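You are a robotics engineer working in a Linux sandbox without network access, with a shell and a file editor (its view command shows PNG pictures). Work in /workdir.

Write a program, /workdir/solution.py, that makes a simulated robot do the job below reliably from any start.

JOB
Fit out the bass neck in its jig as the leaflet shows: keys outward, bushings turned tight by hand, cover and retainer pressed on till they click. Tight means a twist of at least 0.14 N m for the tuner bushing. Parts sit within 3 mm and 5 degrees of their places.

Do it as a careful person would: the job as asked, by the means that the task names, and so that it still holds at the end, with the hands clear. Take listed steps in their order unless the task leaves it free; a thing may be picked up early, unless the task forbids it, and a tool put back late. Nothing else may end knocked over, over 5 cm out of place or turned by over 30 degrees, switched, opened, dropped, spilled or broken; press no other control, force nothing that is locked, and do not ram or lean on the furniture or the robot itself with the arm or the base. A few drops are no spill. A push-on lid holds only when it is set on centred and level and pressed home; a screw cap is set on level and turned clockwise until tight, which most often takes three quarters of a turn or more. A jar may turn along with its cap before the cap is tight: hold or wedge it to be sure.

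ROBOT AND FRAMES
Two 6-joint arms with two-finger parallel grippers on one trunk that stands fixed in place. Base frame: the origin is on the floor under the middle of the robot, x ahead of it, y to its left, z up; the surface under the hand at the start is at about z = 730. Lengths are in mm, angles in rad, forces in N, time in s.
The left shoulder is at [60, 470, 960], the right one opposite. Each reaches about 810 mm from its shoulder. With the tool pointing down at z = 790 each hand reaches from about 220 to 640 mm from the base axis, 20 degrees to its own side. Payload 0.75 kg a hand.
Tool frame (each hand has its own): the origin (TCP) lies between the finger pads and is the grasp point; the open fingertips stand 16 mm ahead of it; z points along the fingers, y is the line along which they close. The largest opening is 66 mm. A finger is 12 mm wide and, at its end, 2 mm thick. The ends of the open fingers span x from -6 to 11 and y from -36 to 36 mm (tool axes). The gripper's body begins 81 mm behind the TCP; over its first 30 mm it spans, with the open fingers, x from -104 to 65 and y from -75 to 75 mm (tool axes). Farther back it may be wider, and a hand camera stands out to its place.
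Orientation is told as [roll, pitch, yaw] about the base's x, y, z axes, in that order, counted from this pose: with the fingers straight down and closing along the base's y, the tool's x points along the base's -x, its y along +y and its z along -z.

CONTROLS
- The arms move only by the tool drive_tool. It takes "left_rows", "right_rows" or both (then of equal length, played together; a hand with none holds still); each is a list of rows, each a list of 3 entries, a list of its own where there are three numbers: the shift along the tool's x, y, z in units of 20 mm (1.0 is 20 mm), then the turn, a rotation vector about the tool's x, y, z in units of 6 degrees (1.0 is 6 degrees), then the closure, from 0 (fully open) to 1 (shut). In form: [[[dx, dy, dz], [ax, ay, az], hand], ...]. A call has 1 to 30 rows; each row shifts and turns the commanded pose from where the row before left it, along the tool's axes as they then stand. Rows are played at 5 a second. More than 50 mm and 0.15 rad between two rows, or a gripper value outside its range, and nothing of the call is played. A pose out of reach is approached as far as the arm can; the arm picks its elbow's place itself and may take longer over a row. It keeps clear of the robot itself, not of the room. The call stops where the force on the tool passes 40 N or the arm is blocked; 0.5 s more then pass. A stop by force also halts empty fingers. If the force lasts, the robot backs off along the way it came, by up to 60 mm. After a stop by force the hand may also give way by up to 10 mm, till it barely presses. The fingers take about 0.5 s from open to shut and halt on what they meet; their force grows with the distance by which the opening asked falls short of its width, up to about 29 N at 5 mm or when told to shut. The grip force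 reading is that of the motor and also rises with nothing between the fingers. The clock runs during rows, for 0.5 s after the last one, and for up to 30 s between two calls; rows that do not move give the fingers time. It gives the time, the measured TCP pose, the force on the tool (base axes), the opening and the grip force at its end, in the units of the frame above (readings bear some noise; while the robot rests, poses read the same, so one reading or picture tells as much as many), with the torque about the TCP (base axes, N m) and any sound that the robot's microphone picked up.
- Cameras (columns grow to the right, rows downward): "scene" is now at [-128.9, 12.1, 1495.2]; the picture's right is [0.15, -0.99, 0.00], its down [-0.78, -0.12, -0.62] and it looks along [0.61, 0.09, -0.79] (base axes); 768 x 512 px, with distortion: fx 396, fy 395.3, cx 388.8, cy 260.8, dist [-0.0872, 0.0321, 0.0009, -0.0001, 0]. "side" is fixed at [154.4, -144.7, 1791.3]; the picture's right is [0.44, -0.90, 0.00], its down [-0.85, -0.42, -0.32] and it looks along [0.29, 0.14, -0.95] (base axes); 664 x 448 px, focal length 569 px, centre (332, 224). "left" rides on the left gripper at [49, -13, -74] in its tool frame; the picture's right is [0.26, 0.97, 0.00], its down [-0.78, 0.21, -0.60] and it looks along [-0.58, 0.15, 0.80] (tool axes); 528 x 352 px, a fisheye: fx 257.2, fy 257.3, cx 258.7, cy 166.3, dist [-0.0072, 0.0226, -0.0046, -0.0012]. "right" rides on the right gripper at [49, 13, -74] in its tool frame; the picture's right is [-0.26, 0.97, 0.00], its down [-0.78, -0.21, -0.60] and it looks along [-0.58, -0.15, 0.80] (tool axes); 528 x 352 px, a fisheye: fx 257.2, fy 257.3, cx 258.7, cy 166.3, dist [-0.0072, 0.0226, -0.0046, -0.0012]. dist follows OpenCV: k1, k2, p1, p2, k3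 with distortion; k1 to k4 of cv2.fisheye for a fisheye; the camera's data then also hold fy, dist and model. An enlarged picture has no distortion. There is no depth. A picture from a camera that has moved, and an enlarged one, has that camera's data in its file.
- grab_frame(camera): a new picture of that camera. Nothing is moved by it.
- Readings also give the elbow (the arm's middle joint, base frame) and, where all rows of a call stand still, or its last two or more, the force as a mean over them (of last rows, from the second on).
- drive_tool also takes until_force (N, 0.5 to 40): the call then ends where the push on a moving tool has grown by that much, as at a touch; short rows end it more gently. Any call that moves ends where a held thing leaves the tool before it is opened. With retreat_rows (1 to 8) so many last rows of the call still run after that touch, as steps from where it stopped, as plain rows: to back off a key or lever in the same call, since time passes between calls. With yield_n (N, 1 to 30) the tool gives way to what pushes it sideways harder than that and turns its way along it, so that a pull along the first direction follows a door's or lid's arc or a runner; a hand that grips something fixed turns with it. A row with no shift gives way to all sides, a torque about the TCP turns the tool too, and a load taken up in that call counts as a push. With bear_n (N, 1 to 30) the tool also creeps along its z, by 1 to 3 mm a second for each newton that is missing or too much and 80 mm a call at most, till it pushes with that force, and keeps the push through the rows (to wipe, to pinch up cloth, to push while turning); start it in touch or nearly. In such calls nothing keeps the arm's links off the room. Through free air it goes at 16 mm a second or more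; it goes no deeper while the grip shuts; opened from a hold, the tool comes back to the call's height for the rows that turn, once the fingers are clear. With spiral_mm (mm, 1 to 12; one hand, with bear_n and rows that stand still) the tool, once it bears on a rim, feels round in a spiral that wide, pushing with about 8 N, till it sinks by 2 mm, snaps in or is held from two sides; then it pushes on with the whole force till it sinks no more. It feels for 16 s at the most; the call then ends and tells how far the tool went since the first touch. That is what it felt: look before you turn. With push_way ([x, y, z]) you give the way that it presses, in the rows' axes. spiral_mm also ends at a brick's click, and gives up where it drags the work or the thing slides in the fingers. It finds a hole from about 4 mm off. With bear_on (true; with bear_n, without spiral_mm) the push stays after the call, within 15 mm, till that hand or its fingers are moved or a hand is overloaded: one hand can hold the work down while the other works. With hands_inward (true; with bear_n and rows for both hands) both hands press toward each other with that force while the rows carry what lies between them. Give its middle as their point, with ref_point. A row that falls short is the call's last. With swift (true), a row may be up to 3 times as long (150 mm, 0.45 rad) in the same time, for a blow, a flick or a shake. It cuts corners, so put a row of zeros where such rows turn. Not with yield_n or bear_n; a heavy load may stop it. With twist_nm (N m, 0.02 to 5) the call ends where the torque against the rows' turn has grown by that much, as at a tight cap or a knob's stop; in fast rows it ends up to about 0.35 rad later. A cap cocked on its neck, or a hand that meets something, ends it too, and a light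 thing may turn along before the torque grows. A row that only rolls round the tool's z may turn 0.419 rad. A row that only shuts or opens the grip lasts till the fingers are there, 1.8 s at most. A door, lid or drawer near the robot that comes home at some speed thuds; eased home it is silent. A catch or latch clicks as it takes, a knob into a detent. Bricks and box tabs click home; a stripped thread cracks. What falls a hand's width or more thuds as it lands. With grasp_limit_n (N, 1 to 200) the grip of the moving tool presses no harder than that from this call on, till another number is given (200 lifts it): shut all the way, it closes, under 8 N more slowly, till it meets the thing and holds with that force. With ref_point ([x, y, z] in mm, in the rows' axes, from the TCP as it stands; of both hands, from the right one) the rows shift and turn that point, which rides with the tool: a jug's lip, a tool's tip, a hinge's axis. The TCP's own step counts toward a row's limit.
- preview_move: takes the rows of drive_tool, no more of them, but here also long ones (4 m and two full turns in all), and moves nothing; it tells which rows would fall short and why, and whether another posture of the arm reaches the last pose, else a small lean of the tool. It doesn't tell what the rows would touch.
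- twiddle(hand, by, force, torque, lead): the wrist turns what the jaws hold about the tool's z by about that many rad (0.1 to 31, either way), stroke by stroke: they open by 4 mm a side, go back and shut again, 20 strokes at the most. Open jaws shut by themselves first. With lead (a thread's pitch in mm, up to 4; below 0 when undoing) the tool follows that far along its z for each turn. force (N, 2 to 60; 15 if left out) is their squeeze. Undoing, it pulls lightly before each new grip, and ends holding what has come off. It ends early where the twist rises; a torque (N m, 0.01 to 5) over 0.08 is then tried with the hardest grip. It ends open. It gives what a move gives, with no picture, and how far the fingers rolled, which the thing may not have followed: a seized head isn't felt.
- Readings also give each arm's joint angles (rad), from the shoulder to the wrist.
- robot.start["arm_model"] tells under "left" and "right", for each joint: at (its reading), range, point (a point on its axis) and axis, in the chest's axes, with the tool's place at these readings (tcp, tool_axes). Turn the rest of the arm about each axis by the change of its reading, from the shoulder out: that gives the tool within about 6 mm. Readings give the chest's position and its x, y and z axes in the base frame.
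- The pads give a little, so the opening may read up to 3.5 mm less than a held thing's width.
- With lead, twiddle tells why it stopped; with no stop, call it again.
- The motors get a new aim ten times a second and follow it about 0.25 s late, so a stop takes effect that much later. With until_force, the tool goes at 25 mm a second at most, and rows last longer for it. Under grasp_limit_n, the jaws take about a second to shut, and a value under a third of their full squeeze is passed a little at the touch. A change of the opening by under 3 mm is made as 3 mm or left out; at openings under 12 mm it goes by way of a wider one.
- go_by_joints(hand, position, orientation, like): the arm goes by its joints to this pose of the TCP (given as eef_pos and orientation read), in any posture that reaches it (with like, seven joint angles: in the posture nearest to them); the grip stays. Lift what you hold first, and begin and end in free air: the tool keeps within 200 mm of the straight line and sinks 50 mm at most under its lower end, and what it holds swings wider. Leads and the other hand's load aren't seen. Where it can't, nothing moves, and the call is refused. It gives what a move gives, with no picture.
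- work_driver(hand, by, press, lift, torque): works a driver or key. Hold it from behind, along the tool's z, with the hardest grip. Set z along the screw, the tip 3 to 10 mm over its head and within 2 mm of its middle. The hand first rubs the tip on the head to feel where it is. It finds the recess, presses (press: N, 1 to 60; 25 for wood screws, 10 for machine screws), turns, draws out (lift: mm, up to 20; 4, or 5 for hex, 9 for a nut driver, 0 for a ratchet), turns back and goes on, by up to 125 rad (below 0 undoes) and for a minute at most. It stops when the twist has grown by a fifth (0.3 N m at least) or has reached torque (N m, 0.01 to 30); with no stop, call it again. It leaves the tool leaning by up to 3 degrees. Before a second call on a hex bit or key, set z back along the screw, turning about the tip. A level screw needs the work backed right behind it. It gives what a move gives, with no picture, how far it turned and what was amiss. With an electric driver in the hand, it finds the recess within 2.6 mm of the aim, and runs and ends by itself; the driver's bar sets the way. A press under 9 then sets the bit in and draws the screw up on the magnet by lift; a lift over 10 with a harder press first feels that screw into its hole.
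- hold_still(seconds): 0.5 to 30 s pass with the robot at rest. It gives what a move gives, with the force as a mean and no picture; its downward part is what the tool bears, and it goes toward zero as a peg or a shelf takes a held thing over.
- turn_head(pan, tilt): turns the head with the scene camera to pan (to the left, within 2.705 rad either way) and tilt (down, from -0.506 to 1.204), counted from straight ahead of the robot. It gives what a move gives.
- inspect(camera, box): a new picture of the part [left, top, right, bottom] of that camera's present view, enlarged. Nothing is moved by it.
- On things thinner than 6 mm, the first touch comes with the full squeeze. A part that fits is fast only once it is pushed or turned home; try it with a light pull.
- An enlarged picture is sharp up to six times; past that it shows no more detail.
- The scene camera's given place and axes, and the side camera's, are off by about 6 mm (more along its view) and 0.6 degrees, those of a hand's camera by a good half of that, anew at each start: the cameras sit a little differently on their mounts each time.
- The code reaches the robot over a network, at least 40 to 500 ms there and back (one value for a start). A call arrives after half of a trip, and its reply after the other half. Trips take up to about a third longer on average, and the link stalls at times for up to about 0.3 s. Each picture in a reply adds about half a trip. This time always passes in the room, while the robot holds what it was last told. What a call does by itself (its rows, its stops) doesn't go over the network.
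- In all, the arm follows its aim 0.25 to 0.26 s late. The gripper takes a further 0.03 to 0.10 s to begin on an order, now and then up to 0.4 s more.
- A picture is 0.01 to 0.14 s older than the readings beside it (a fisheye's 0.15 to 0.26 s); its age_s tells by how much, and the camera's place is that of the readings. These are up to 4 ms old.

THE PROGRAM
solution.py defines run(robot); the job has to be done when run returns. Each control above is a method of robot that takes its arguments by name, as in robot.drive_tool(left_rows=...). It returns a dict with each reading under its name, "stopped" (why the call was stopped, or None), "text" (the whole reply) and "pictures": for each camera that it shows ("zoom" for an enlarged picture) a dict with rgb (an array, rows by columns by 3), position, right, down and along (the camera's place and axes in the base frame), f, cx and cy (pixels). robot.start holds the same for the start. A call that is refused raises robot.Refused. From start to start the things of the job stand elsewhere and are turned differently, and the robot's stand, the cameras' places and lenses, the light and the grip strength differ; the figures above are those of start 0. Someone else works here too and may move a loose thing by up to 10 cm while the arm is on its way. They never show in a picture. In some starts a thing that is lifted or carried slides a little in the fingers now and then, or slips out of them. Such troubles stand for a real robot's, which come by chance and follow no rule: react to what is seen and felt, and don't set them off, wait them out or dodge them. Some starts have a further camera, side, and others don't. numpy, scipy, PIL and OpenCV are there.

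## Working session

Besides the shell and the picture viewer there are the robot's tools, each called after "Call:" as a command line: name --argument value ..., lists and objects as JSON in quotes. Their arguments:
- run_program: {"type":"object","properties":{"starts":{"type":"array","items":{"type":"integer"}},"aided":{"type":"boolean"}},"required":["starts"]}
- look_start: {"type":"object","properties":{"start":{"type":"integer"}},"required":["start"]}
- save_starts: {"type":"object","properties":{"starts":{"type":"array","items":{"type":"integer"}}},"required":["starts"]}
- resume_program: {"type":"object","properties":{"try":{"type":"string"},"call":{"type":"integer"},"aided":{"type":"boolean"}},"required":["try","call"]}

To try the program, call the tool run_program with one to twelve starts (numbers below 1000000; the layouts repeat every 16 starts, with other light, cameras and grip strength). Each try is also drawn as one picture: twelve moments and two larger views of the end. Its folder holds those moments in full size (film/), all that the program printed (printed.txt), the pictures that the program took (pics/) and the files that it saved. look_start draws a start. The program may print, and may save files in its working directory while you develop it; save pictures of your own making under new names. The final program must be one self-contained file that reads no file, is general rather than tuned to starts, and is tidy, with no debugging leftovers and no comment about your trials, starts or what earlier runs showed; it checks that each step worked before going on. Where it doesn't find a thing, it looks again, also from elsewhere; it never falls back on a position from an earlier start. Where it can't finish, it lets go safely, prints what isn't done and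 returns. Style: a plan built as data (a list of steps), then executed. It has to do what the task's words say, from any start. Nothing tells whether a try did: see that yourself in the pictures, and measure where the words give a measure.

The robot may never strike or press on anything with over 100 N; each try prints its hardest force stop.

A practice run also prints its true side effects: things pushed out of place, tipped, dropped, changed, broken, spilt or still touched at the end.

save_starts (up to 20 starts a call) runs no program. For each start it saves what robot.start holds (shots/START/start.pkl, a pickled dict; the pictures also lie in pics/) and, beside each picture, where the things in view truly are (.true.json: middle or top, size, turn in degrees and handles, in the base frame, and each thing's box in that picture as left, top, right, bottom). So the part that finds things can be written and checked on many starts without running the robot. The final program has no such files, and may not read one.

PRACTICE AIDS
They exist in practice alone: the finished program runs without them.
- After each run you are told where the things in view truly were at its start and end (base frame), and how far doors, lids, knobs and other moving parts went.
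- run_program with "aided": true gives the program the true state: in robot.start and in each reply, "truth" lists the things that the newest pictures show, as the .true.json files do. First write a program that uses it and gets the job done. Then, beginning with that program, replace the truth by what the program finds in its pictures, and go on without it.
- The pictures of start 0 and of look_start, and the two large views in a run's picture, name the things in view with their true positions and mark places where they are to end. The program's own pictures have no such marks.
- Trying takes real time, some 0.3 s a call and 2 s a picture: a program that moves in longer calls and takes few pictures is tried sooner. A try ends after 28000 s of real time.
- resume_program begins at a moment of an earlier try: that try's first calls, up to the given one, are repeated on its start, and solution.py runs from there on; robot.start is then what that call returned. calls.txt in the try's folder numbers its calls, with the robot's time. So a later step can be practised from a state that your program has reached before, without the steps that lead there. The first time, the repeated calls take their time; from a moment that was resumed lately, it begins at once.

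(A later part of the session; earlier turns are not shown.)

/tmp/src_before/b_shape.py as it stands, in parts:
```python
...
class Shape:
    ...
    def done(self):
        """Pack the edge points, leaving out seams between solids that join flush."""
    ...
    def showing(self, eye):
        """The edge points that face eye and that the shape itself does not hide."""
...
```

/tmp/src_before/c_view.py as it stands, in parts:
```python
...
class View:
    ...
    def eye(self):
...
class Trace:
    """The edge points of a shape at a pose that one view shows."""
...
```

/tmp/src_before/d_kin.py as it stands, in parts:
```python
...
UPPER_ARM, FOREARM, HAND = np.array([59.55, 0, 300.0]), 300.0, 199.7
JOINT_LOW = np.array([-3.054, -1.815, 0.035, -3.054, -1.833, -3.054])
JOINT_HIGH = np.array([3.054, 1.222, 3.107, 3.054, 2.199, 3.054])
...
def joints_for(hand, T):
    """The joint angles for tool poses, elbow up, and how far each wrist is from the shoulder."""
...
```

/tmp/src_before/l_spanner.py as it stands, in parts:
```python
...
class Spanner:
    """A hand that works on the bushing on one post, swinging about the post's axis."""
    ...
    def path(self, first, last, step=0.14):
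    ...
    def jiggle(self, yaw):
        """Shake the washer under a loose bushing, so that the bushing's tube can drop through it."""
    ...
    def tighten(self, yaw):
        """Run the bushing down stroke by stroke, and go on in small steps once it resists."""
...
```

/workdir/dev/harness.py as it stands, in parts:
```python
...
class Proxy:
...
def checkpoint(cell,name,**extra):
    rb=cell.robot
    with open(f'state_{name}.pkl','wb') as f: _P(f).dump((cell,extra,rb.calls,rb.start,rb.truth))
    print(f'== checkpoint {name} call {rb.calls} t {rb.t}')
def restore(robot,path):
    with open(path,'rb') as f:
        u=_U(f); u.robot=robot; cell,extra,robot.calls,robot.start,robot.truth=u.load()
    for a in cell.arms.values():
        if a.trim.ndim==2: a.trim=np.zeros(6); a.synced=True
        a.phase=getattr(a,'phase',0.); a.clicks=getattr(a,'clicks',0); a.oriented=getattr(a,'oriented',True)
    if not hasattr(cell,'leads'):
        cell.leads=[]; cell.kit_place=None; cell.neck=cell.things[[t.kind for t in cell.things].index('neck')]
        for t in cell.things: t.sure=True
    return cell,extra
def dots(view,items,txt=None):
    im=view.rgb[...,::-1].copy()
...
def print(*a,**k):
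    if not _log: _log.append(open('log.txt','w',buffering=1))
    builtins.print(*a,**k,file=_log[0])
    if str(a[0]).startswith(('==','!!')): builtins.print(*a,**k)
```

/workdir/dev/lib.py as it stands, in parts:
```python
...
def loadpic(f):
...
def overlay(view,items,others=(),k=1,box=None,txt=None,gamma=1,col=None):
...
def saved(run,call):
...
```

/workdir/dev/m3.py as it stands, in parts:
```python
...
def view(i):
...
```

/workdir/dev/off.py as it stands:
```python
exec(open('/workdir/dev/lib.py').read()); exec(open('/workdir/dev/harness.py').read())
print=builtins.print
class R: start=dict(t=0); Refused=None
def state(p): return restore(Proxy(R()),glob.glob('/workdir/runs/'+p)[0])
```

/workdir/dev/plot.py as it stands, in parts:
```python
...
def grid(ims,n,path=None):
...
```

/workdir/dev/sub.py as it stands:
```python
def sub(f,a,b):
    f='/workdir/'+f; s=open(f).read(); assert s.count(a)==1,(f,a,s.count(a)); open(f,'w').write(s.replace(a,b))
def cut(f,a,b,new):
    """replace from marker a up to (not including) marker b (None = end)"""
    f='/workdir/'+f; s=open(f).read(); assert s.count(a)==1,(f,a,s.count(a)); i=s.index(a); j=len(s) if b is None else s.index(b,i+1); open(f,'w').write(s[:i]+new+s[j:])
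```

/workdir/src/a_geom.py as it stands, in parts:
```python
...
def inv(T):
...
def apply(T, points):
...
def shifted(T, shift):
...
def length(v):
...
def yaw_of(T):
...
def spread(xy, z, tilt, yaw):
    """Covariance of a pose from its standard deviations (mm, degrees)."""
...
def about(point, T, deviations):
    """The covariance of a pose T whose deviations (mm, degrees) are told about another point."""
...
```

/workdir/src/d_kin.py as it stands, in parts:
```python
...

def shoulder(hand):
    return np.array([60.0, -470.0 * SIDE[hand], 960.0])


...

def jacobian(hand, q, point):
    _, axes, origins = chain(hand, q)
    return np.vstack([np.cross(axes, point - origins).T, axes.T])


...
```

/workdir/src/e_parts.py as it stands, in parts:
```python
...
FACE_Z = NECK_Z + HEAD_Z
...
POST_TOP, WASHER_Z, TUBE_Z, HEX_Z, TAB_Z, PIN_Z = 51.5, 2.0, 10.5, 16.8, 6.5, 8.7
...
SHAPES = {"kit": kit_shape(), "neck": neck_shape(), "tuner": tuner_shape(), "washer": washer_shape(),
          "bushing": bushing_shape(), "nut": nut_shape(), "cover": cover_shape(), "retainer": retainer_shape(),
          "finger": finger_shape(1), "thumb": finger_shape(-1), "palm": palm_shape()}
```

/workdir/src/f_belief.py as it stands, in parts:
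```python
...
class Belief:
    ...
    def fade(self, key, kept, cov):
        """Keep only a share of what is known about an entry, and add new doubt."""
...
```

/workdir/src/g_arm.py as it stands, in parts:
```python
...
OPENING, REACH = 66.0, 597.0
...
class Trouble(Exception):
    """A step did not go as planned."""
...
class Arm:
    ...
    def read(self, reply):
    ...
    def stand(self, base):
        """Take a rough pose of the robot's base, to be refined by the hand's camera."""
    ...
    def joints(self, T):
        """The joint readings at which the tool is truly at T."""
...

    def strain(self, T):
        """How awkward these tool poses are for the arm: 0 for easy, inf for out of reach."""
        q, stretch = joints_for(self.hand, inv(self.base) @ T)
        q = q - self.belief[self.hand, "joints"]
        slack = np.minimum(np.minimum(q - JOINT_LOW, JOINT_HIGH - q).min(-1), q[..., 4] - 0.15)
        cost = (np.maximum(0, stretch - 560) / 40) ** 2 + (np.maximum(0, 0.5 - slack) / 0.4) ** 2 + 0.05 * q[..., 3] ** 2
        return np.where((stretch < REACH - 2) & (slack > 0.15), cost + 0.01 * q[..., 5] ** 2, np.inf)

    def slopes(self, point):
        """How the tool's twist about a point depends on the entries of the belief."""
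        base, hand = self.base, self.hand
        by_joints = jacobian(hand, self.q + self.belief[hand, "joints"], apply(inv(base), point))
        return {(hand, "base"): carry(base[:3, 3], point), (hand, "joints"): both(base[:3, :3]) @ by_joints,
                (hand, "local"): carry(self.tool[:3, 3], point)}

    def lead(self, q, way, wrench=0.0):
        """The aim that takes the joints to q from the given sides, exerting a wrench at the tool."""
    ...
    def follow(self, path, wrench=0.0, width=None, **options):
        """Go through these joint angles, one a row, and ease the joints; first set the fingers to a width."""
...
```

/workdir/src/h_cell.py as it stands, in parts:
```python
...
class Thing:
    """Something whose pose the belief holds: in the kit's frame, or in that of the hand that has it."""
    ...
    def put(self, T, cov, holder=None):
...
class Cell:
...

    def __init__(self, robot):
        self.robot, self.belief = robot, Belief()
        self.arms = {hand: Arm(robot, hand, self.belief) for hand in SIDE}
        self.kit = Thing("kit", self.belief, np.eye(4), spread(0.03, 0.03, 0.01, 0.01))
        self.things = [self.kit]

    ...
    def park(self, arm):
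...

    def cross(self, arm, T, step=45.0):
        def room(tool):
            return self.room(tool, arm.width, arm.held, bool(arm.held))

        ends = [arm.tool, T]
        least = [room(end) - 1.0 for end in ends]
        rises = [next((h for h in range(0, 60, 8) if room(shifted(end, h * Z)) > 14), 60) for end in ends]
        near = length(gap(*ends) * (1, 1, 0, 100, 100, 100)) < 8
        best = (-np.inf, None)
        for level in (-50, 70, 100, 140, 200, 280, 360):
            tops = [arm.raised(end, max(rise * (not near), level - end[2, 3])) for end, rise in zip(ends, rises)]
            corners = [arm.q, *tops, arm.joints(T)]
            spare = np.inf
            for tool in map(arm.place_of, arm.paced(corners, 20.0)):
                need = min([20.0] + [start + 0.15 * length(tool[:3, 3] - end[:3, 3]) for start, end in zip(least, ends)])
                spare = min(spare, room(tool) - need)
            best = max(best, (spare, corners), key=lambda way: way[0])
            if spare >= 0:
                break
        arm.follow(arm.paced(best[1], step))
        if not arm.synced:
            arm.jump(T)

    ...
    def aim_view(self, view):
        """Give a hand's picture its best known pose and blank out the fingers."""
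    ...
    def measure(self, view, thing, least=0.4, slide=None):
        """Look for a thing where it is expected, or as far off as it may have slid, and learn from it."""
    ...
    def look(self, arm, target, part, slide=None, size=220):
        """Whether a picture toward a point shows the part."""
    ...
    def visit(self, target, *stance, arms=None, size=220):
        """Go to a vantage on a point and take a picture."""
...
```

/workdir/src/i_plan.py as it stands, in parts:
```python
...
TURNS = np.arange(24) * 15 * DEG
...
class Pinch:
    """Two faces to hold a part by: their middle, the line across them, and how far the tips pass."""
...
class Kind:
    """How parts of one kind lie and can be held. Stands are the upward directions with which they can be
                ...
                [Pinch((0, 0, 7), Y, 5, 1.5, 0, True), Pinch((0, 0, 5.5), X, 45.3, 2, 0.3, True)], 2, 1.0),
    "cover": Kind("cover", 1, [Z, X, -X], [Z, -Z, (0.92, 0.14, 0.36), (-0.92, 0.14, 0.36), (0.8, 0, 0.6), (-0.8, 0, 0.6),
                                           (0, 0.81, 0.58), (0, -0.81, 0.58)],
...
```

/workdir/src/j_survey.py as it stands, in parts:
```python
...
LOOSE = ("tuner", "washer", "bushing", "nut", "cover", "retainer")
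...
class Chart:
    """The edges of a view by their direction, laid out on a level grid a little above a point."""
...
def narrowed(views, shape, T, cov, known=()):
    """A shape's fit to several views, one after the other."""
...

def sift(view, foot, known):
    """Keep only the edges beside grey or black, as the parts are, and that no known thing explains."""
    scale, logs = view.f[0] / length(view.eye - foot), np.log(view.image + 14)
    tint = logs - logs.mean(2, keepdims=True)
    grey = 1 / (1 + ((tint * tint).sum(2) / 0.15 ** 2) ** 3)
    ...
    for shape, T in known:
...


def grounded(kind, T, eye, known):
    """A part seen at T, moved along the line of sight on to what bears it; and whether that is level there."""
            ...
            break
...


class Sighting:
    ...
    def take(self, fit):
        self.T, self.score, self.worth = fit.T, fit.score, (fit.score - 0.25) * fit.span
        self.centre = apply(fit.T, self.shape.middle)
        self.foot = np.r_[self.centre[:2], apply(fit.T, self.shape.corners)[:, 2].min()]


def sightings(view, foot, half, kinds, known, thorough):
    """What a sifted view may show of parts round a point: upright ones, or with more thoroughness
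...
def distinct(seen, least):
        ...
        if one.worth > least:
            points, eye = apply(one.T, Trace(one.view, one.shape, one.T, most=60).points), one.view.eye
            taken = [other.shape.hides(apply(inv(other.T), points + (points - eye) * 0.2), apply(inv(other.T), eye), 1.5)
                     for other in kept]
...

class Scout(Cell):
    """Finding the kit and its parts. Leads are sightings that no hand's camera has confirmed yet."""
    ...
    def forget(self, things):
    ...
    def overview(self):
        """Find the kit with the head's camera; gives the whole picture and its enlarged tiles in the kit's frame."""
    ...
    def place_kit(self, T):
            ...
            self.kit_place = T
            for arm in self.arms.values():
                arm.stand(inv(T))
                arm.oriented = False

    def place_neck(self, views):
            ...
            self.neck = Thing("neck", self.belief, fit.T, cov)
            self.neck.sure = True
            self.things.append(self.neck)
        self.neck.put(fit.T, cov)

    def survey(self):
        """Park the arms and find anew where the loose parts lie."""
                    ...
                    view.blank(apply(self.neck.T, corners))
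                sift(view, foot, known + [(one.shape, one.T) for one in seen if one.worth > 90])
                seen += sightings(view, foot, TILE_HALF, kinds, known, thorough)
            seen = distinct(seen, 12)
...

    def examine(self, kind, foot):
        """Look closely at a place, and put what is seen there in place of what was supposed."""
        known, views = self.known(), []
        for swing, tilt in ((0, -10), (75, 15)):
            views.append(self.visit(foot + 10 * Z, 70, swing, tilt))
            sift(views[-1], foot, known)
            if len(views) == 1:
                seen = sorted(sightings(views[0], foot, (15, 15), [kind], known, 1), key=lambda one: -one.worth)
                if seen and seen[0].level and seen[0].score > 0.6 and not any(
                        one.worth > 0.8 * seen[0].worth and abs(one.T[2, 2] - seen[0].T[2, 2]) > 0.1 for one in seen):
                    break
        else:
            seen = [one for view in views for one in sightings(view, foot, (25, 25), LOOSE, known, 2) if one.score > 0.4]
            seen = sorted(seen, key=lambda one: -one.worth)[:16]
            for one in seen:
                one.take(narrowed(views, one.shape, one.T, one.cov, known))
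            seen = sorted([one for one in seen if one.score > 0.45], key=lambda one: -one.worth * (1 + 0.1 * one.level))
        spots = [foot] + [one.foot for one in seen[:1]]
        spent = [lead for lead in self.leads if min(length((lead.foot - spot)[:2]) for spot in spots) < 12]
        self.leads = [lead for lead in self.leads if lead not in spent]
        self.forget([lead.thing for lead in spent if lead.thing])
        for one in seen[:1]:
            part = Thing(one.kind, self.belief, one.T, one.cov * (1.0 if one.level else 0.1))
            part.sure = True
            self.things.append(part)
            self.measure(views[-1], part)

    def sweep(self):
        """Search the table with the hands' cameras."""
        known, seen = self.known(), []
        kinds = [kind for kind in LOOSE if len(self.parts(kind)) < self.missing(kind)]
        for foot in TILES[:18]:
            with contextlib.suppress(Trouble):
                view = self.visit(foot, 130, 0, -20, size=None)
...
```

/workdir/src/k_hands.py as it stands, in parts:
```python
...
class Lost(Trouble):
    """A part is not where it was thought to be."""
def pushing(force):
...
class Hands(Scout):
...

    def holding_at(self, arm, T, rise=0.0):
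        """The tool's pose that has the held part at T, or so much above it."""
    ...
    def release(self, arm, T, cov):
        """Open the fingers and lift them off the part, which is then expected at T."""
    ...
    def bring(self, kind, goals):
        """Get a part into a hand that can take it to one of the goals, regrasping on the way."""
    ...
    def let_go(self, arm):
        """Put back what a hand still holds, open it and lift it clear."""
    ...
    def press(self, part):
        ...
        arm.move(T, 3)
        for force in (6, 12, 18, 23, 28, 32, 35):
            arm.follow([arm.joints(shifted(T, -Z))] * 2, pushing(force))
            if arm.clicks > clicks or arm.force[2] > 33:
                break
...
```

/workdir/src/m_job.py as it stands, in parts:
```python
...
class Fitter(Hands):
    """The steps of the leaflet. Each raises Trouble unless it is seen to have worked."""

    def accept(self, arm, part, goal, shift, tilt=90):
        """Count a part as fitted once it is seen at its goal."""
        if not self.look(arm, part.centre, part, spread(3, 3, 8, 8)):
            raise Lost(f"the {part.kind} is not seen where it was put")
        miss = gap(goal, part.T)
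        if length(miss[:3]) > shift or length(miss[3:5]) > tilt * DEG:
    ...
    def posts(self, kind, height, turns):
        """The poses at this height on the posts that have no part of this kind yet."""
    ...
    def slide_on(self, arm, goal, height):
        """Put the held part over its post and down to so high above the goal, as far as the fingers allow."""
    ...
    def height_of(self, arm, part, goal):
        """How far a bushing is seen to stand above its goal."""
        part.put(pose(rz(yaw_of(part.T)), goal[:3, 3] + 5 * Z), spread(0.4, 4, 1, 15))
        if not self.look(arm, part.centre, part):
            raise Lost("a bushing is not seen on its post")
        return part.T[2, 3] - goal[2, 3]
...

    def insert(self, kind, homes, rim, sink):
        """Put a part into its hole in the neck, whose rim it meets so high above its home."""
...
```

```bash
cd /workdir && python - <<'E'
exec(open('dev/sub.py').read())
# --- kinematics: own body
sub('src/d_kin.py','''def jacobian(hand, q, point):''','''def elbow_room(hand, T):
    """How far a hand at these poses keeps from its shoulder's column and from the robot's stand."""
    points = np.swapaxes(T[..., :3, :3] @ HAND_POINTS.T, -1, -2) + T[..., None, :3, 3]
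    column = np.linalg.norm((points - shoulder(hand))[..., :2], axis=-1) - COLUMN_RADII
    return np.minimum(column, np.maximum(points[..., 0] - STAND_FRONT, points[..., 2] - STAND_TOP)).min(-1)


def jacobian(hand, q, point):''')
sub('src/d_kin.py','''

def shoulder(hand):''','''HAND_POINTS = np.array([[0, 0, -HAND], [-34, 48, -75], [-34, -48, -75], [25, 0, -70], [0, 0, 0]])
COLUMN_RADII, STAND_FRONT, STAND_TOP = np.array([92.0, 115, 115, 133, 90]), 206.0, 858.0


def shoulder(hand):''')
cut('src/g_arm.py','    def strain(self, T):','    def slopes(self, point):','''    def strain(self, T):
        """How awkward these tool poses are for the arm: 0 for easy, inf for out of reach."""
        T = inv(self.base) @ T
        q, stretch = joints_for(self.hand, T)
        q, room = q - self.belief[self.hand, "joints"], elbow_room(self.hand, T)
        slack = np.minimum(np.minimum(q - JOINT_LOW, JOINT_HIGH - q).min(-1), q[..., 4] - 0.15)
        cost = ((np.maximum(0, stretch - 560) / 40) ** 2 + (np.maximum(0, 0.5 - slack) / 0.4) ** 2
                + (np.maximum(0, 45 - room) / 25) ** 2 + 0.05 * q[..., 3] ** 2 + 0.03 * q[..., 5] ** 2)
        return np.where((stretch < REACH - 2) & (slack > 0.15) & (room > 15), cost, np.inf)

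''')
sub('src/h_cell.py','''                spare = min(spare, room(tool) - need)
''','''                spare = min(spare, room(tool) - need, elbow_room(arm.hand, inv(arm.base) @ tool) - 12)
''')
# --- kinds
cut('src/i_plan.py','    "cover": Kind(','}\nPALM','''    "cover": Kind("cover", 1, [Z, X, -X], [Z, -Z, (0.83, 0.13, 0.54), (-0.83, 0.13, 0.54), (0.65, 0, 0.76), (-0.65, 0, 0.76),
                                           (0.99, 0.16, 0), (-0.99, 0.16, 0)],
                  [Pinch((0, 0, 8.4), side * axis, width, depth, cost, True) for side in (1, -1)
                   for axis, width, depth, cost in ((Y, 30.8, 2.2, 0), (Y, 30.8, 1.2, 0.7), (X, 18.3, 2.2, 1.5))], 1, 2.5),
    "retainer": Kind("retainer", 1, [X], [Z, -Z, X, (0.88, 0, 0.47)], [Pinch((0, 0, 14.3), Y, 16, 3.0, 0, True)], 24, 1.0),
''')
# --- survey
cut('src/j_survey.py','def sift(view, foot, known):','def grounded','''def sift(view, foot):
    """Keep only the edges beside grey or black, as the parts look from afar."""
    scale, logs = view.f[0] / length(view.eye - foot), np.log(view.image + 14)
    tint = logs - logs.mean(2, keepdims=True)
    grey = 1 / (1 + ((tint * tint).sum(2) / 0.15 ** 2) ** 3)
    dark = (tint[..., 0] > tint[..., 1]) / (1 + (view.image.max(2) / 55) ** 8)
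    odd = cv2.erode(np.maximum(grey, dark).astype(np.float32), np.ones((int(0.5 * scale + 1),) * 2))
    view.gate = cv2.dilate(odd, np.ones((2 * int(1.2 * scale + 0.5) + 1,) * 2))


def explain(view, known):
    """Make a view blind to the edges of known things."""
    for shape, T in known:
        trace = Trace(view, shape, T, [other for other in known if other[1] is not T], 4000)
        along = trace.normals[:, ::-1] * (1, -1) * trace.scale[:, None] * shape.step * 0.6
        cv2.polylines(view.blind, np.stack([trace.uv - along, trace.uv + along], 1).round().astype(np.int32), False, 1, 3)


''')
sub('src/j_survey.py','''        self.T, self.score, self.worth = fit.T, fit.score, (fit.score - 0.25) * fit.span
''','''        self.T, self.score, self.worth = fit.T, fit.score, (fit.score - 0.25) * fit.span * (1 + 0.15 * self.level)
''')
sub('src/j_survey.py','''            points, eye = apply(one.T, Trace(one.view, one.shape, one.T, most=60).points), one.view.eye
''','''            eye = one.view.eye
            points = apply(one.T, one.shape.showing(apply(inv(one.T), eye))[::3, :3])
''')
sub('src/j_survey.py','''                sift(view, foot, known + [(one.shape, one.T) for one in seen if one.worth > 90])
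''','''                sift(view, foot)
                explain(view, known + [(one.shape, one.T) for one in seen if one.worth > 100])
''')
cut('src/j_survey.py','    def examine(self, kind, foot):','    def sweep','''    def examine(self, kind, foot):
        """Look closely at a place, and put what is seen there in place of what was supposed."""
        known, views = self.known(), []
        for swing, tilt in ((0, -10), (75, 15)):
            views.append(self.visit(foot + 10 * Z, 70, swing, tilt))
            explain(views[-1], known)
            if len(views) == 1:
                seen = sorted(sightings(views[0], foot, (15, 15), [kind], known, 1), key=lambda one: -one.worth)
                if seen and seen[0].level and seen[0].score > 0.55 and seen[0].worth > 80 and not any(
                        one.worth > 0.75 * seen[0].worth and abs(one.T[2, 2] - seen[0].T[2, 2]) > 0.1 for one in seen):
                    break
        else:
            for kinds in ([kind], LOOSE):
                seen = [one for view in views for one in sightings(view, foot, (25, 25), kinds, known, 2)]
                seen = sorted(seen, key=lambda one: -one.worth)[:12]
                for one in seen:
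                    one.take(narrowed(views, one.shape, one.T, one.cov, known))
                seen = sorted([one for one in seen if one.score > 0.45 and one.worth > 100], key=lambda one: -one.worth)
                if seen and seen[0].score > 0.55:
                    break
        spots = [foot] + [one.foot for one in seen[:1]]
        spent = [lead for lead in self.leads if min(length((lead.foot - spot)[:2]) for spot in spots) < 12]
        self.leads = [lead for lead in self.leads if lead not in spent]
        self.forget([lead.thing for lead in spent if lead.thing])
        for one in seen[:1]:
            part = Thing(one.kind, self.belief, one.T, one.cov * (1.0 if one.level else 0.1))
            self.things.append(part)
            self.aim_view(views[-1])
            part.sure = self.measure(views[-1], part).found
            if not part.sure:
                self.forget([part])

''')
sub('src/j_survey.py','''                sift(view, foot, known)
''','''                explain(view, known)
''')
# --- hands
sub('src/k_hands.py','''    def holding_at(self''','''    def see(self, arm, part, slide=None):
        """Make out a part that has been let go: from where the hand is, or else from other sides."""
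        if not self.look(arm, part.centre, part, slide):
            for swing, tilt in ((0, -10), (70, 10), (-70, 10)):
                if self.measure(self.visit(part.centre, 60, swing, tilt), part, 0.4, slide).found:
                    return
            raise Lost(f"the {part.kind} is not seen where it was put")

    def holding_at(self''')
sub('src/k_hands.py','''        for force in (6, 12, 18, 23, 28, 32, 35):
            arm.follow([arm.joints(shifted(T, -Z))] * 2, pushing(force))
            if arm.clicks > clicks or arm.force[2] > 33:''','''        for force in (6, 11, 16, 20, 24, 27, 30, 32):
            arm.follow([arm.joints(shifted(T, -Z))] * 2, pushing(force))
            if arm.clicks > clicks or length(arm.force) > 32:''')
sub('src/m_job.py','''        if not self.look(arm, part.centre, part, spread(3, 3, 8, 8)):
            raise Lost(f"the {part.kind} is not seen where it was put")
        miss''','''        self.see(arm, part, spread(3, 3, 8, 8))
        miss''')
cut('src/m_job.py','        if not self.look(arm, part.centre, part):\n            raise Lost("a bushing','    def insert','''        self.see(arm, part)
        return part.T[2, 3] - goal[2, 3]

    def fit_bushing(self):
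        """Put a bushing on a post, unless one is loose there already, and turn it tight."""
        if self.threaded is None:
            arm, part, goal = self.bring("bushing", self.posts("bushing", FACE_Z + WASHER_Z - TUBE_Z, TURNS[:4]))
            self.slide_on(arm, goal, TUBE_Z + 0.5)
            self.release(arm, shifted(goal, 7.5 * Z), spread(0.4, 3, 1, 10))
            self.threaded = arm, part, goal
        arm, part, goal = self.threaded
        spanner = Spanner(self, arm, goal)
        for attempt in itertools.count():
            if self.height_of(arm, part, goal) < 6.5:
                break
            if attempt == 8:
                raise Trouble("a bushing does not pass its washer")
            spanner.jiggle(yaw_of(part.T))
        spanner.tighten(yaw_of(part.T))
        if self.height_of(arm, part, goal) > 1.8:
            raise Trouble("a bushing is not down on its washer")
        part.fitted, self.threaded = True, None

''')
sub('src/m_job.py','''        if not self.look(arm, part.centre, part, spread(3, 3, 8, 8)):
            raise Lost(f"the {kind} is not seen where it was put")
''','''        self.see(arm, part, spread(3, 3, 8, 8))
''')
sub('src/m_job.py','''    def accept(self, arm''','''    def __init__(self, robot):
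        super().__init__(robot)
        self.threaded = None

    def accept(self, arm''')
open('src/n_run.py','w').write('''# ------------------------------------------------------------------- the plan

PLAN = ([("find the jig, the neck and the parts", Fitter.survey)]
        + [(f"set tuner {k} in its pocket, key outward", Fitter.fit_tuner) for k in range(1, 6)]
        + [("lay the neck over the posts", Fitter.fit_neck)]
        + [(f"put washer {k} on its post", Fitter.fit_washer) for k in range(1, 6)]
        + [(f"turn bushing {k} tight", Fitter.fit_bushing) for k in range(1, 6)]
        + [("set the nut in its slot", Fitter.fit_nut),
           ("press the cover on", Fitter.fit_cover),
           ("press the retainer on", Fitter.fit_retainer)])
ATTEMPTS = 5


def carry_out(fitter, name, step):
    """Try a step till it has worked, letting go after each failure."""
    for _ in range(ATTEMPTS):
        fitter.allow_drift(0.3)
        try:
            step(fitter)
            return True
        except (Trouble, fitter.robot.Refused) as trouble:
            print(f"Could not {name}: {trouble}.")
            fitter.recover(isinstance(trouble, Lost))
    return False


def run(robot):
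    fitter = Fitter(robot)
    undone = list(itertools.dropwhile(lambda step: carry_out(fitter, *step), PLAN))
    with contextlib.suppress(Trouble, robot.Refused):
        fitter.park_both()
    print("Not done: " + "; ".join(name for name, _ in undone) + "." if undone else "The neck is fitted out.")
''')
sub('src/j_survey.py','''        for arm in self.arms.values():
            if not arm.parked:
                self.park(arm)
        views = self.overview()''','''        self.park_both()
        views = self.overview()''')
sub('src/h_cell.py','''    def cross(self''','''    def park_both(self):
        for arm in self.arms.values():
            if not arm.parked:
                self.park(arm)

    def allow_drift(self, size):
        """The mat and what is fitted may have crept by about so many millimetres."""
        for arm in self.arms.values():
            self.belief.fade((arm.hand, "base"), 1.0, about(np.zeros(3), arm.base, np.array([1, 1, 0.1, 0, 0, 0.1]) * size))
        for thing in self.things:
            if thing.fitted:
                self.belief.fade(thing, 1.0, spread(0.15, 0.1, 0.02, 0.03))

    def cross(self''')
sub('src/m_job.py','''    def accept(self, arm''','''    def recover(self, lost):
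        """Let go with both hands; if a part is lost, doubt all the loose ones."""
        for arm in self.arms.values():
            if not arm.parked:
                with contextlib.suppress(Trouble, self.robot.Refused):
                    self.let_go(arm)
        self.allow_drift(1.2)
        if lost:
            self.leads, self.threaded = [], None
            for thing in self.things:
                thing.sure = thing.fitted

    def accept(self, arm''')
sub('src/j_survey.py','''            self.neck.sure = True
            self.things.append(self.neck)
        self.neck.put(fit.T, cov)
''','''            self.things.append(self.neck)
        self.neck.put(fit.T, cov)
        self.neck.sure = True
''')
E
grep -n "sift(" src/*.py; cat > /tmp/s2.py <<'E'
exec(open('/workdir/dev/off.py').read())
cell,_=state('040_start5/state_surveyed.pkl')
fs=sorted(glob.glob('/workdir/runs/040_start5/pics/*.png'))
class Fake:
    def __init__(s): s.fs=[f for f in fs if 751<=int(os.path.basename(f)[:3])<=775]; s.calls=0; s.t=0
    def turn_head(s,**k): pass
    def grab_frame(s,camera): s.k=0; return {'pictures':{'scene':loadpic(s.fs[0])}}
    def inspect(s,**k): s.k+=1; return {'pictures':{'zoom':loadpic(s.fs[s.k])}}
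cell.robot=Fake(); Scout.place_kit=lambda s,T:None
cell.survey()
for run,c in (('042',702),('042',704),('041',702)):
    v=saved(run,c); known=cell.known(); explain(v,known); t=time.time()
    seen=sorted(sightings(v,np.array([13,-360,0.]),(15,15),['nut'],known,1),key=lambda s:-s.worth)
    print([(s.foot.round(1).tolist(),s.T[2].round(1)[:3].tolist(),round(float(s.score),2),round(s.worth)) for s in seen[:5]],time.time()-t)
E
python /tmp/s2.py
```

```text
src/j_survey.py:78:def sift(view, foot):
src/j_survey.py:239:                sift(view, foot)
[0] t=0 survey cpu 16 neck [144.56 0.60 26.91 | -0.0 0.1 0.2]
     tuner
     washer
     bushing 153*@(159,-421,-0) 151*@(224,-402,-0) 126*@(195,-448,-0)
     nut 78*@(13,-360,-0) 18@(106,77,-0)
     cover 62*@(-27,-494,-6) 12@(108,-189,16)
     retainer 63*@(75,-441,-0)
[] 0.033858537673950195
[([7.2, -370.7, -0.0], [0.0, 0.0, 1.0], 0.23, -3), ([11.9, -372.2, -0.1], [-0.0, 1.0, -0.0], 0.19, -8), ([6.8, -370.8, -0.1], [0.0, 0.0, -1.0], 0.17, -9), ([18.3, -374.2, 0.0], [-0.0, 0.0, -1.0], 0.02, -9), ([7.5, -370.2, -0.0], [-0.0, -1.0, -0.0], 0.08, -10)] 0.36067819595336914
[] 0.03966093063354492
```

```bash
cd /workdir && cat > /tmp/s3.py <<'E'
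exec(open('/workdir/dev/off.py').read())
ims=[]
for run,c in (('042',702),('042',704),('041',702)):
    v=saved(run,c); T=[t[1] for t in v.things if t[0]=='nut'][0]
    ims.append(overlay(v,[(SHAPES['nut'],T),(SHAPES['kit'],np.eye(4))],txt=f'{run} {c}'))
    ch=Chart(v,np.array([13,-360,0.]),(15,15),1.0,70); print((ch.maps.max(0)[55:-55,55:-55]>0.4).sum(), v.eye, v.f)
grid(ims,3,'/tmp/a.png')
E
python /tmp/s3.py
```

```text
0 [-101.86 -484.6   158.57] [332.1 332.1]
161 [-108.51 -362.87   89.75] [333.1 333.1]
0 [-102.38 -485.04  158.67] [332.3 332.3]
```

View /tmp/a.png

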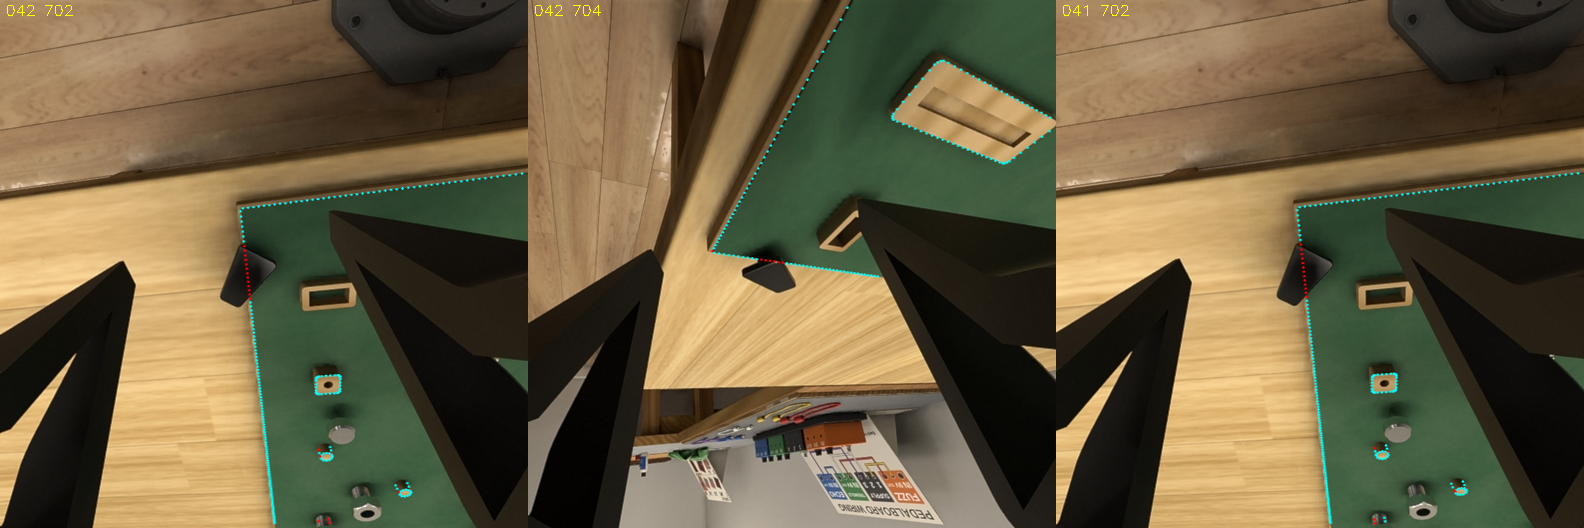

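```bash
cd /workdir && python - <<'E'
exec(open('dev/sub.py').read())
sub('dev/harness.py',"""startswith(('==','!!'))""","""startswith(('==','!!','Could not','Not done','The neck'))""")
sub('dev/harness.py',"""    print(f'== checkpoint {name} call {rb.calls} t {rb.t}')""","""    print(f'-- checkpoint {name} call {rb.calls} t {rb.t}')""")
sub('dev/harness.py',"""    return cell,extra
""","""    cell.threaded=getattr(cell,'threaded',None)
    return cell,extra
def drive(robot,steps=None,state=None,attempts=5):
    import traceback
    global ATTEMPTS; ATTEMPTS=attempts
    rb=Proxy(robot); f=restore(rb,'/workdir/runs/'+state)[0] if state else Fitter(rb); done=[]
    try:
        for k in steps or range(len(PLAN)):
            print(f'#### step {k} {PLAN[k][0]} call {rb.calls} t {rb.t}')
            if not carry_out(f,*PLAN[k]): print(f'!! gave up at step {k} call {rb.calls}'); break
            checkpoint(f,str(k)); done.append(f'{k}:{rb.calls}')
        f.park_both()
    except Exception: print('!! '+traceback.format_exc()[-700:])
    print('== done',*done[-3:],'t',rb.t)
_recover=Fitter.recover
def _rec(s,lost):
    print(f'!!   at call {s.robot.calls}'); _recover(s,lost); checkpoint(s,f'r{s.robot.calls}')
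Fitter.recover=_rec
""")
E
echo "def run(robot): drive(robot,range(2),attempts=2)" > dev/e19.py; dev/mk dev/e19.py
```

```text
(no output)
```

Call:
run_program --starts '[0,3,7,12]' --aided true

```text
start 0: the program ran to its end; ended at 177 s after 72 calls; force stops 0; side effects: none; picture: runs/044_start0/film.png
truly, at the start (base frame, mm): bass neck middle [394.0, 95.0, 753.0], turned -90.0 degrees; bass tuner middle [655.0, 357.0, 766.0], turned 12.0 degrees; tuner washer middle [466.0, 325.0, 749.0], turned -90.0 degrees; bass tuner middle [715.0, 378.0, 766.0], turned 179.0 degrees; tuner washer middle [466.0, 269.0, 749.0], turned -90.0 degrees; bass tuner middle [640.0, 266.0, 766.0], turned -90.0 degrees; tuner washer middle [466.0, 213.0, 749.0], turned -90.0 degrees; bass tuner middle [640.0, 204.0, 766.0], turned -90.0 degrees; tuner washer middle [466.0, 157.0, 749.0], turned -90.0 degrees; bass tuner middle [734.0, 161.0, 766.0], turned -28.0 degrees; tuner washer middle [466.0, 101.0, 749.0], turned -90.0 degrees; bone nut middle [413.0, -348.0, 744.0], turned -146.0 degrees; tuner bushing middle [484.0, -267.0, 748.0], turned 60.0 degrees; tuner bushing middle [523.0, -368.0, 748.0], turned -17.0 degrees; tuner bushing middle [578.0, -268.0, 748.0], turned 41.0 degrees; tuner bushing middle [605.0, -406.0, 738.0], turned -160.0 degrees
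truly, at the end (base frame, mm): bass neck middle [394.0, 95.0, 753.0], turned -90.0 degrees; bass tuner middle [655.0, 357.0, 766.0], turned 12.0 degrees; tuner washer middle [466.0, 325.0, 749.0], turned -90.0 degrees; bass tuner middle [715.0, 378.0, 766.0], turned 179.0 degrees; tuner washer middle [466.0, 269.0, 749.0], turned -90.0 degrees; bass tuner middle [640.0, 266.0, 766.0], turned -90.0 degrees; tuner washer middle [466.0, 213.0, 749.0], turned -90.0 degrees; bass tuner middle [640.0, 204.0, 766.0], turned -90.0 degrees; tuner washer middle [466.0, 157.0, 749.0], turned -90.0 degrees; bass tuner middle [734.0, 161.0, 766.0], turned -28.0 degrees; tuner washer middle [466.0, 101.0, 749.0], turned -90.0 degrees; bone nut middle [413.0, -348.0, 744.0], turned -146.0 degrees; tuner bushing middle [484.0, -267.0, 748.0], turned 60.0 degrees; tuner bushing middle [523.0, -368.0, 748.0], turned -17.0 degrees; tuner bushing middle [578.0, -268.0, 748.0], turned 41.0 degrees; tuner bushing middle [605.0, -406.0, 738.0], turned -160.0 degrees
Could not set tuner 1 in its pocket, key outward: no way is seen to carry the tuner.
!!   at call 66
Could not set tuner 1 in its pocket, key outward: no way is seen to carry the tuner.
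!!   at call 68
!! gave up at step 1 call 70
== done 0:62 t 176.7

start 3: the program ran to its end; ended at 203 s after 104 calls; force stops 0; side effects: none; picture: runs/044_start3/film.png
truly, at the start (base frame, mm): bass neck middle [294.0, 145.0, 753.0], turned -90.0 degrees; bass tuner middle [530.0, 496.0, 768.0], turned 172.0 degrees; tuner washer middle [366.0, 375.0, 749.0], turned -90.0 degrees; bass tuner middle [540.0, 378.0, 766.0], turned -90.0 degrees; tuner washer middle [366.0, 319.0, 749.0], turned -90.0 degrees; bass tuner middle [615.0, 473.0, 766.0], turned 24.0 degrees; tuner washer middle [366.0, 263.0, 749.0], turned -90.0 degrees; bass tuner middle [540.0, 254.0, 766.0], turned -90.0 degrees; tuner washer middle [366.0, 207.0, 749.0], turned -90.0 degrees; bass tuner middle [620.0, 291.0, 766.0], turned 9.0 degrees; tuner washer middle [366.0, 151.0, 749.0], turned -90.0 degrees; bone nut middle [376.0, -229.0, 744.0], turned -114.0 degrees; tuner bushing middle [364.0, -181.0, 748.0], turned -142.0 degrees; tuner bushing middle [434.0, -342.0, 748.0], turned -132.0 degrees; tuner bushing middle [453.0, -273.0, 748.0], turned -109.0 degrees; tuner bushing middle [481.0, -330.0, 748.0], turned 78.0 degrees
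truly, at the end (base frame, mm): bass neck middle [294.0, 145.0, 753.0], turned -90.0 degrees; bass tuner middle [530.0, 496.0, 768.0], turned 172.0 degrees; tuner washer middle [366.0, 375.0, 749.0], turned -90.0 degrees; bass tuner middle [540.0, 378.0, 766.0], turned -90.0 degrees; tuner washer middle [366.0, 319.0, 749.0], turned -90.0 degrees; bass tuner middle [615.0, 473.0, 766.0], turned 24.0 degrees; tuner washer middle [366.0, 263.0, 749.0], turned -90.0 degrees; bass tuner middle [540.0, 254.0, 766.0], turned -90.0 degrees; tuner washer middle [366.0, 207.0, 749.0], turned -90.0 degrees; bass tuner middle [485.0, -61.0, 778.0], turned -90.0 degrees; tuner washer middle [366.0, 151.0, 749.0], turned -90.0 degrees; bone nut middle [376.0, -229.0, 744.0], turned -114.0 degrees; tuner bushing middle [364.0, -181.0, 748.0], turned -142.0 degrees; tuner bushing middle [434.0, -342.0, 748.0], turned -132.0 degrees; tuner bushing middle [453.0, -273.0, 748.0], turned -109.0 degrees; tuner bushing middle [481.0, -330.0, 748.0], turned 78.0 degrees
Could not find the jig, the neck and the parts: the left hand's camera does not make out the jig.
!!   at call 32
== done 0:78 1:102 t 202.8

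start 7: the program ran to its end; ended at 240 s after 125 calls; force stops 0; side effects: none; picture: runs/044_start7/film.png
truly, at the start (base frame, mm): bass neck middle [394.0, 46.0, 753.0], turned -90.0 degrees; bass tuner middle [634.0, 376.0, 766.0], turned 178.0 degrees; tuner washer middle [466.0, 275.0, 749.0], turned -90.0 degrees; bass tuner middle [640.0, 278.0, 766.0], turned -90.0 degrees; tuner washer middle [466.0, 219.0, 749.0], turned -90.0 degrees; bass tuner middle [640.0, 216.0, 766.0], turned -90.0 degrees; tuner washer middle [466.0, 163.0, 749.0], turned -90.0 degrees; bass tuner middle [740.0, 193.0, 766.0], turned -58.0 degrees; tuner washer middle [466.0, 107.0, 749.0], turned -90.0 degrees; bass tuner middle [640.0, 92.0, 766.0], turned -90.0 degrees; tuner washer middle [466.0, 51.0, 749.0], turned -90.0 degrees; bone nut middle [595.0, -348.0, 744.0], turned -35.0 degrees; tuner bushing middle [438.0, -354.0, 748.0], turned -122.0 degrees; tuner bushing middle [472.0, -453.0, 738.0], turned 162.0 degrees; tuner bushing middle [552.0, -366.0, 748.0], turned -104.0 degrees; tuner bushing middle [579.0, -496.0, 738.0], turned -15.0 degrees
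truly, at the end (base frame, mm): bass neck middle [394.0, 46.0, 753.0], turned -90.0 degrees; bass tuner middle [634.0, 376.0, 766.0], turned 178.0 degrees; tuner washer middle [466.0, 275.0, 749.0], turned -90.0 degrees; bass tuner middle [585.0, -265.0, 778.0], turned -90.0 degrees; tuner washer middle [466.0, 219.0, 749.0], turned -90.0 degrees; bass tuner middle [640.0, 216.0, 766.0], turned -90.0 degrees; tuner washer middle [466.0, 163.0, 749.0], turned -90.0 degrees; bass tuner middle [740.0, 193.0, 766.0], turned -58.0 degrees; tuner washer middle [466.0, 107.0, 749.0], turned -90.0 degrees; bass tuner middle [640.0, 92.0, 766.0], turned -90.0 degrees; tuner washer middle [466.0, 51.0, 749.0], turned -90.0 degrees; bone nut middle [595.0, -348.0, 744.0], turned -35.0 degrees; tuner bushing middle [438.0, -354.0, 748.0], turned -122.0 degrees; tuner bushing middle [472.0, -453.0, 738.0], turned 162.0 degrees; tuner bushing middle [552.0, -366.0, 748.0], turned -104.0 degrees; tuner bushing middle [579.0, -496.0, 738.0], turned -15.0 degrees
Could not find the jig, the neck and the parts: the left hand's camera does not make out the jig.
!!   at call 36
== done 0:82 1:123 t 240.0

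start 12: the program ran to its end; ended at 181 s after 92 calls; force stops 0; side effects: none; picture: runs/044_start12/film.png
truly, at the start (base frame, mm): bass neck middle [444.0, 45.0, 753.0], turned -90.0 degrees; bass tuner middle [739.0, 383.0, 766.0], turned -2.0 degrees; tuner washer middle [516.0, 275.0, 749.0], turned -90.0 degrees; bass tuner middle [778.0, 257.0, 766.0], turned -18.0 degrees; tuner washer middle [516.0, 219.0, 749.0], turned -90.0 degrees; bass tuner middle [688.0, 261.0, 766.0], turned 157.0 degrees; tuner washer middle [516.0, 163.0, 749.0], turned -90.0 degrees; bass tuner middle [690.0, 154.0, 766.0], turned -90.0 degrees; tuner washer middle [516.0, 107.0, 749.0], turned -90.0 degrees; bass tuner middle [690.0, 92.0, 766.0], turned -90.0 degrees; tuner washer middle [516.0, 51.0, 749.0], turned -90.0 degrees; bone nut middle [421.0, -376.0, 744.0], turned 90.0 degrees; tuner bushing middle [475.0, -333.0, 748.0], turned 141.0 degrees; tuner bushing middle [581.0, -410.0, 748.0], turned -86.0 degrees; tuner bushing middle [597.0, -347.0, 748.0], turned -90.0 degrees; tuner bushing middle [641.0, -403.0, 748.0], turned -90.0 degrees
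truly, at the end (base frame, mm): bass neck middle [444.0, 45.0, 753.0], turned -90.0 degrees; bass tuner middle [739.0, 383.0, 766.0], turned -2.0 degrees; tuner washer middle [516.0, 275.0, 749.0], turned -90.0 degrees; bass tuner middle [778.0, 257.0, 766.0], turned -18.0 degrees; tuner washer middle [516.0, 219.0, 749.0], turned -90.0 degrees; bass tuner middle [688.0, 261.0, 766.0], turned 157.0 degrees; tuner washer middle [516.0, 163.0, 749.0], turned -90.0 degrees; bass tuner middle [690.0, 154.0, 766.0], turned -90.0 degrees; tuner washer middle [516.0, 107.0, 749.0], turned -90.0 degrees; bass tuner middle [690.0, 92.0, 766.0], turned -90.0 degrees; tuner washer middle [516.0, 51.0, 749.0], turned -90.0 degrees; bone nut middle [421.0, -376.0, 744.0], turned 90.0 degrees; tuner bushing middle [475.0, -333.0, 748.0], turned 141.0 degrees; tuner bushing middle [581.0, -410.0, 748.0], turned -86.0 degrees; tuner bushing middle [597.0, -347.0, 748.0], turned -90.0 degrees; tuner bushing middle [641.0, -403.0, 748.0], turned -90.0 degrees
Could not find the jig, the neck and the parts: the left hand's camera does not make out the jig.
!!   at call 36
Could not set tuner 1 in its pocket, key outward: no way is seen to carry the tuner.
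!!   at call 86
Could not set tuner 1 in its pocket, key outward: no way is seen to carry the tuner.
!!   at call 88
!! gave up at step 1 call 90
== done 0:82 t 180.8
```

```bash
cd /workdir && for s in 0 3 12; do echo "--- $s"; cut -c1-170 runs/044_start$s/log.txt | grep -v "settle\|move\|push\|grip" | head -42; done
```

```text
--- 0
#### step 0 find the jig, the neck and the parts call 0 t 0.0
  [32] look l kit:0.61/882 neck:0.76/736 d[0.55 0.47 -0.46 | -0.1 0.0 -0.1]
  [34] look l kit:0.72/907 neck:0.81/625
  [36] look l kit:0.74/1391 neck:0.93/798
  [38] look l kit:0.63/1334 neck:0.81/212
  [40] look l kit:0.71/1240 neck:0.75/206
  [42] look l kit:0.83/1184 neck:0.90/281
  [44] look l kit:0.68/1675 neck:0.54/799!
  [50] look r kit:0.92/1070 neck:0.86/529
  [52] look r kit:0.93/1274 neck:0.97/439
  [54] look r kit:0.97/1786 neck:0.97/492
  [56] look r kit:0.95/1240 neck:0.94/796
  [58] look r kit:0.90/1791 neck:0.39/714!
  [60] look r kit:0.98/1945 neck:0.78/395
  [62] look r kit:0.96/1756 neck:0.94/410
-- checkpoint 0 call 62 t 146.0
#### step 1 set tuner 1 in its pocket, key outward call 62 t 146.0
  [66] look l
[66] examine tuner [339.  66.  -0.] -> [('tuner', array([322.9,  50.2,   0.3]), 'up', array([-0.,  0.,  1.]), 62)] ['tuner:0.62/730'] calls 4 cpu 2.0
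Could not set tuner 1 in its pocket, key outward: no way is seen to carry the tuner.
!!   at call 66
-- checkpoint r68 call 68 t 166.0
Could not set tuner 1 in its pocket, key outward: no way is seen to carry the tuner.
!!   at call 68
-- checkpoint r70 call 70 t 170.8
!! gave up at step 1 call 70
== done 0:62 t 176.7
--- 3
#### step 0 find the jig, the neck and the parts call 0 t 0.0
  [32] look l kit:0.68/828 neck:0.87/864 d[-0.04 -1.01 -0.35 | -0.0 -0.0 -0.0]
Could not find the jig, the neck and the parts: the left hand's camera does not make out the jig.
!!   at call 32
-- checkpoint r34 call 34 t 56.2
  [66] look r kit:0.92/1120 neck:0.90/470 d[-0.58 0.66 0.07 | -0.0 -0.0 0.1]
  [68] look r kit:0.91/1418 neck:0.95/441
  [70] look r kit:0.98/1613 neck:0.97/514
  [72] look r kit:0.95/1356 neck:0.97/577
  [74] look r kit:0.88/1646 neck:0.36/709!
  [76] look r kit:0.98/1878 neck:0.83/492
  [78] look r kit:0.95/1792 neck:0.97/396
-- checkpoint 0 call 78 t 135.2
#### step 1 set tuner 1 in its pocket, key outward call 78 t 135.2
  [82] look l kit:0.99/154
[82] examine tuner [325. 146.   0.] -> [('tuner', array([322.1, 120.9,   0. ]), 'up', array([ 0., -0.,  1.]), 99)] ['tuner:0.71/924'] calls 4 cpu 3.8
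[82] t=145.1 plan tuner left n=1 from [322. 121.   0.] to [ 169. -200.   12.] tilt 30 30 w=9.2 d=8 cpu 0.1
  [84] look l tuner:0.72/1113 d[0.03 1.31 0.05 | -0.0 0.0 0.1]
  [86] look l tuner:0.63/1120
  [90] look l tuner:0.64/738 d[1.16 0.84 -0.37 | 0.1 -0.3 -0.9]
  [92] look l kit:0.96/1389 tuner:0.55/698
  [96] look l kit:0.97/1236 tuner:0.58/704
  [102] look l kit:0.96/1362 tuner:0.71/1068 d[-0.40 0.78 0.15 | -0.2 0.3 0.0]
-- checkpoint 1 call 102 t 194.1
== done 0:78 1:102 t 202.8
--- 12
#### step 0 find the jig, the neck and the parts call 0 t 0.0
  [32] look l kit:0.73/759 neck:0.82/899 d[-0.12 -1.48 -0.04 | -0.0 0.0 0.0]
  [34] look l kit:0.69/918 neck:0.83/548 d[-0.28 0.87 -0.02 | 0.0 0.0 -0.0]
  [36] look l kit:0.45/1374! neck:0.92/666
Could not find the jig, the neck and the parts: the left hand's camera does not make out the jig.
!!   at call 36
-- checkpoint r38 call 38 t 70.1
  [70] look r kit:0.88/1002 neck:0.76/631 d[0.27 0.96 0.07 | -0.0 -0.0 0.1]
  [72] look r kit:0.91/1128 neck:0.93/451
  [74] look r kit:0.96/1733 neck:0.96/512
  [76] look r kit:0.92/1224 neck:0.96/785
  [78] look r kit:0.86/1648 neck:0.43/332!
  [80] look r kit:0.97/1932 neck:0.68/281
  [82] look r kit:0.94/1701 neck:0.94/458
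-- checkpoint 0 call 82 t 151.8
#### step 1 set tuner 1 in its pocket, key outward call 82 t 151.8
  [86] look l kit:0.89/203
[86] examine tuner [245.  47.  -0.] -> [('tuner', array([224.3,  54. ,  -0.4]), 'up', array([-0., -0.,  1.]), -1)] ['tuner:0.65/599'] calls 4 cpu 2.4
Could not set tuner 1 in its pocket, key outward: no way is seen to carry the tuner.
!!   at call 86
-- checkpoint r88 call 88 t 170.9
Could not set tuner 1 in its pocket, key outward: no way is seen to carry the tuner.
!!   at call 88
-- checkpoint r90 call 90 t 175.2
!! gave up at step 1 call 90
== done 0:82 t 180.8
```

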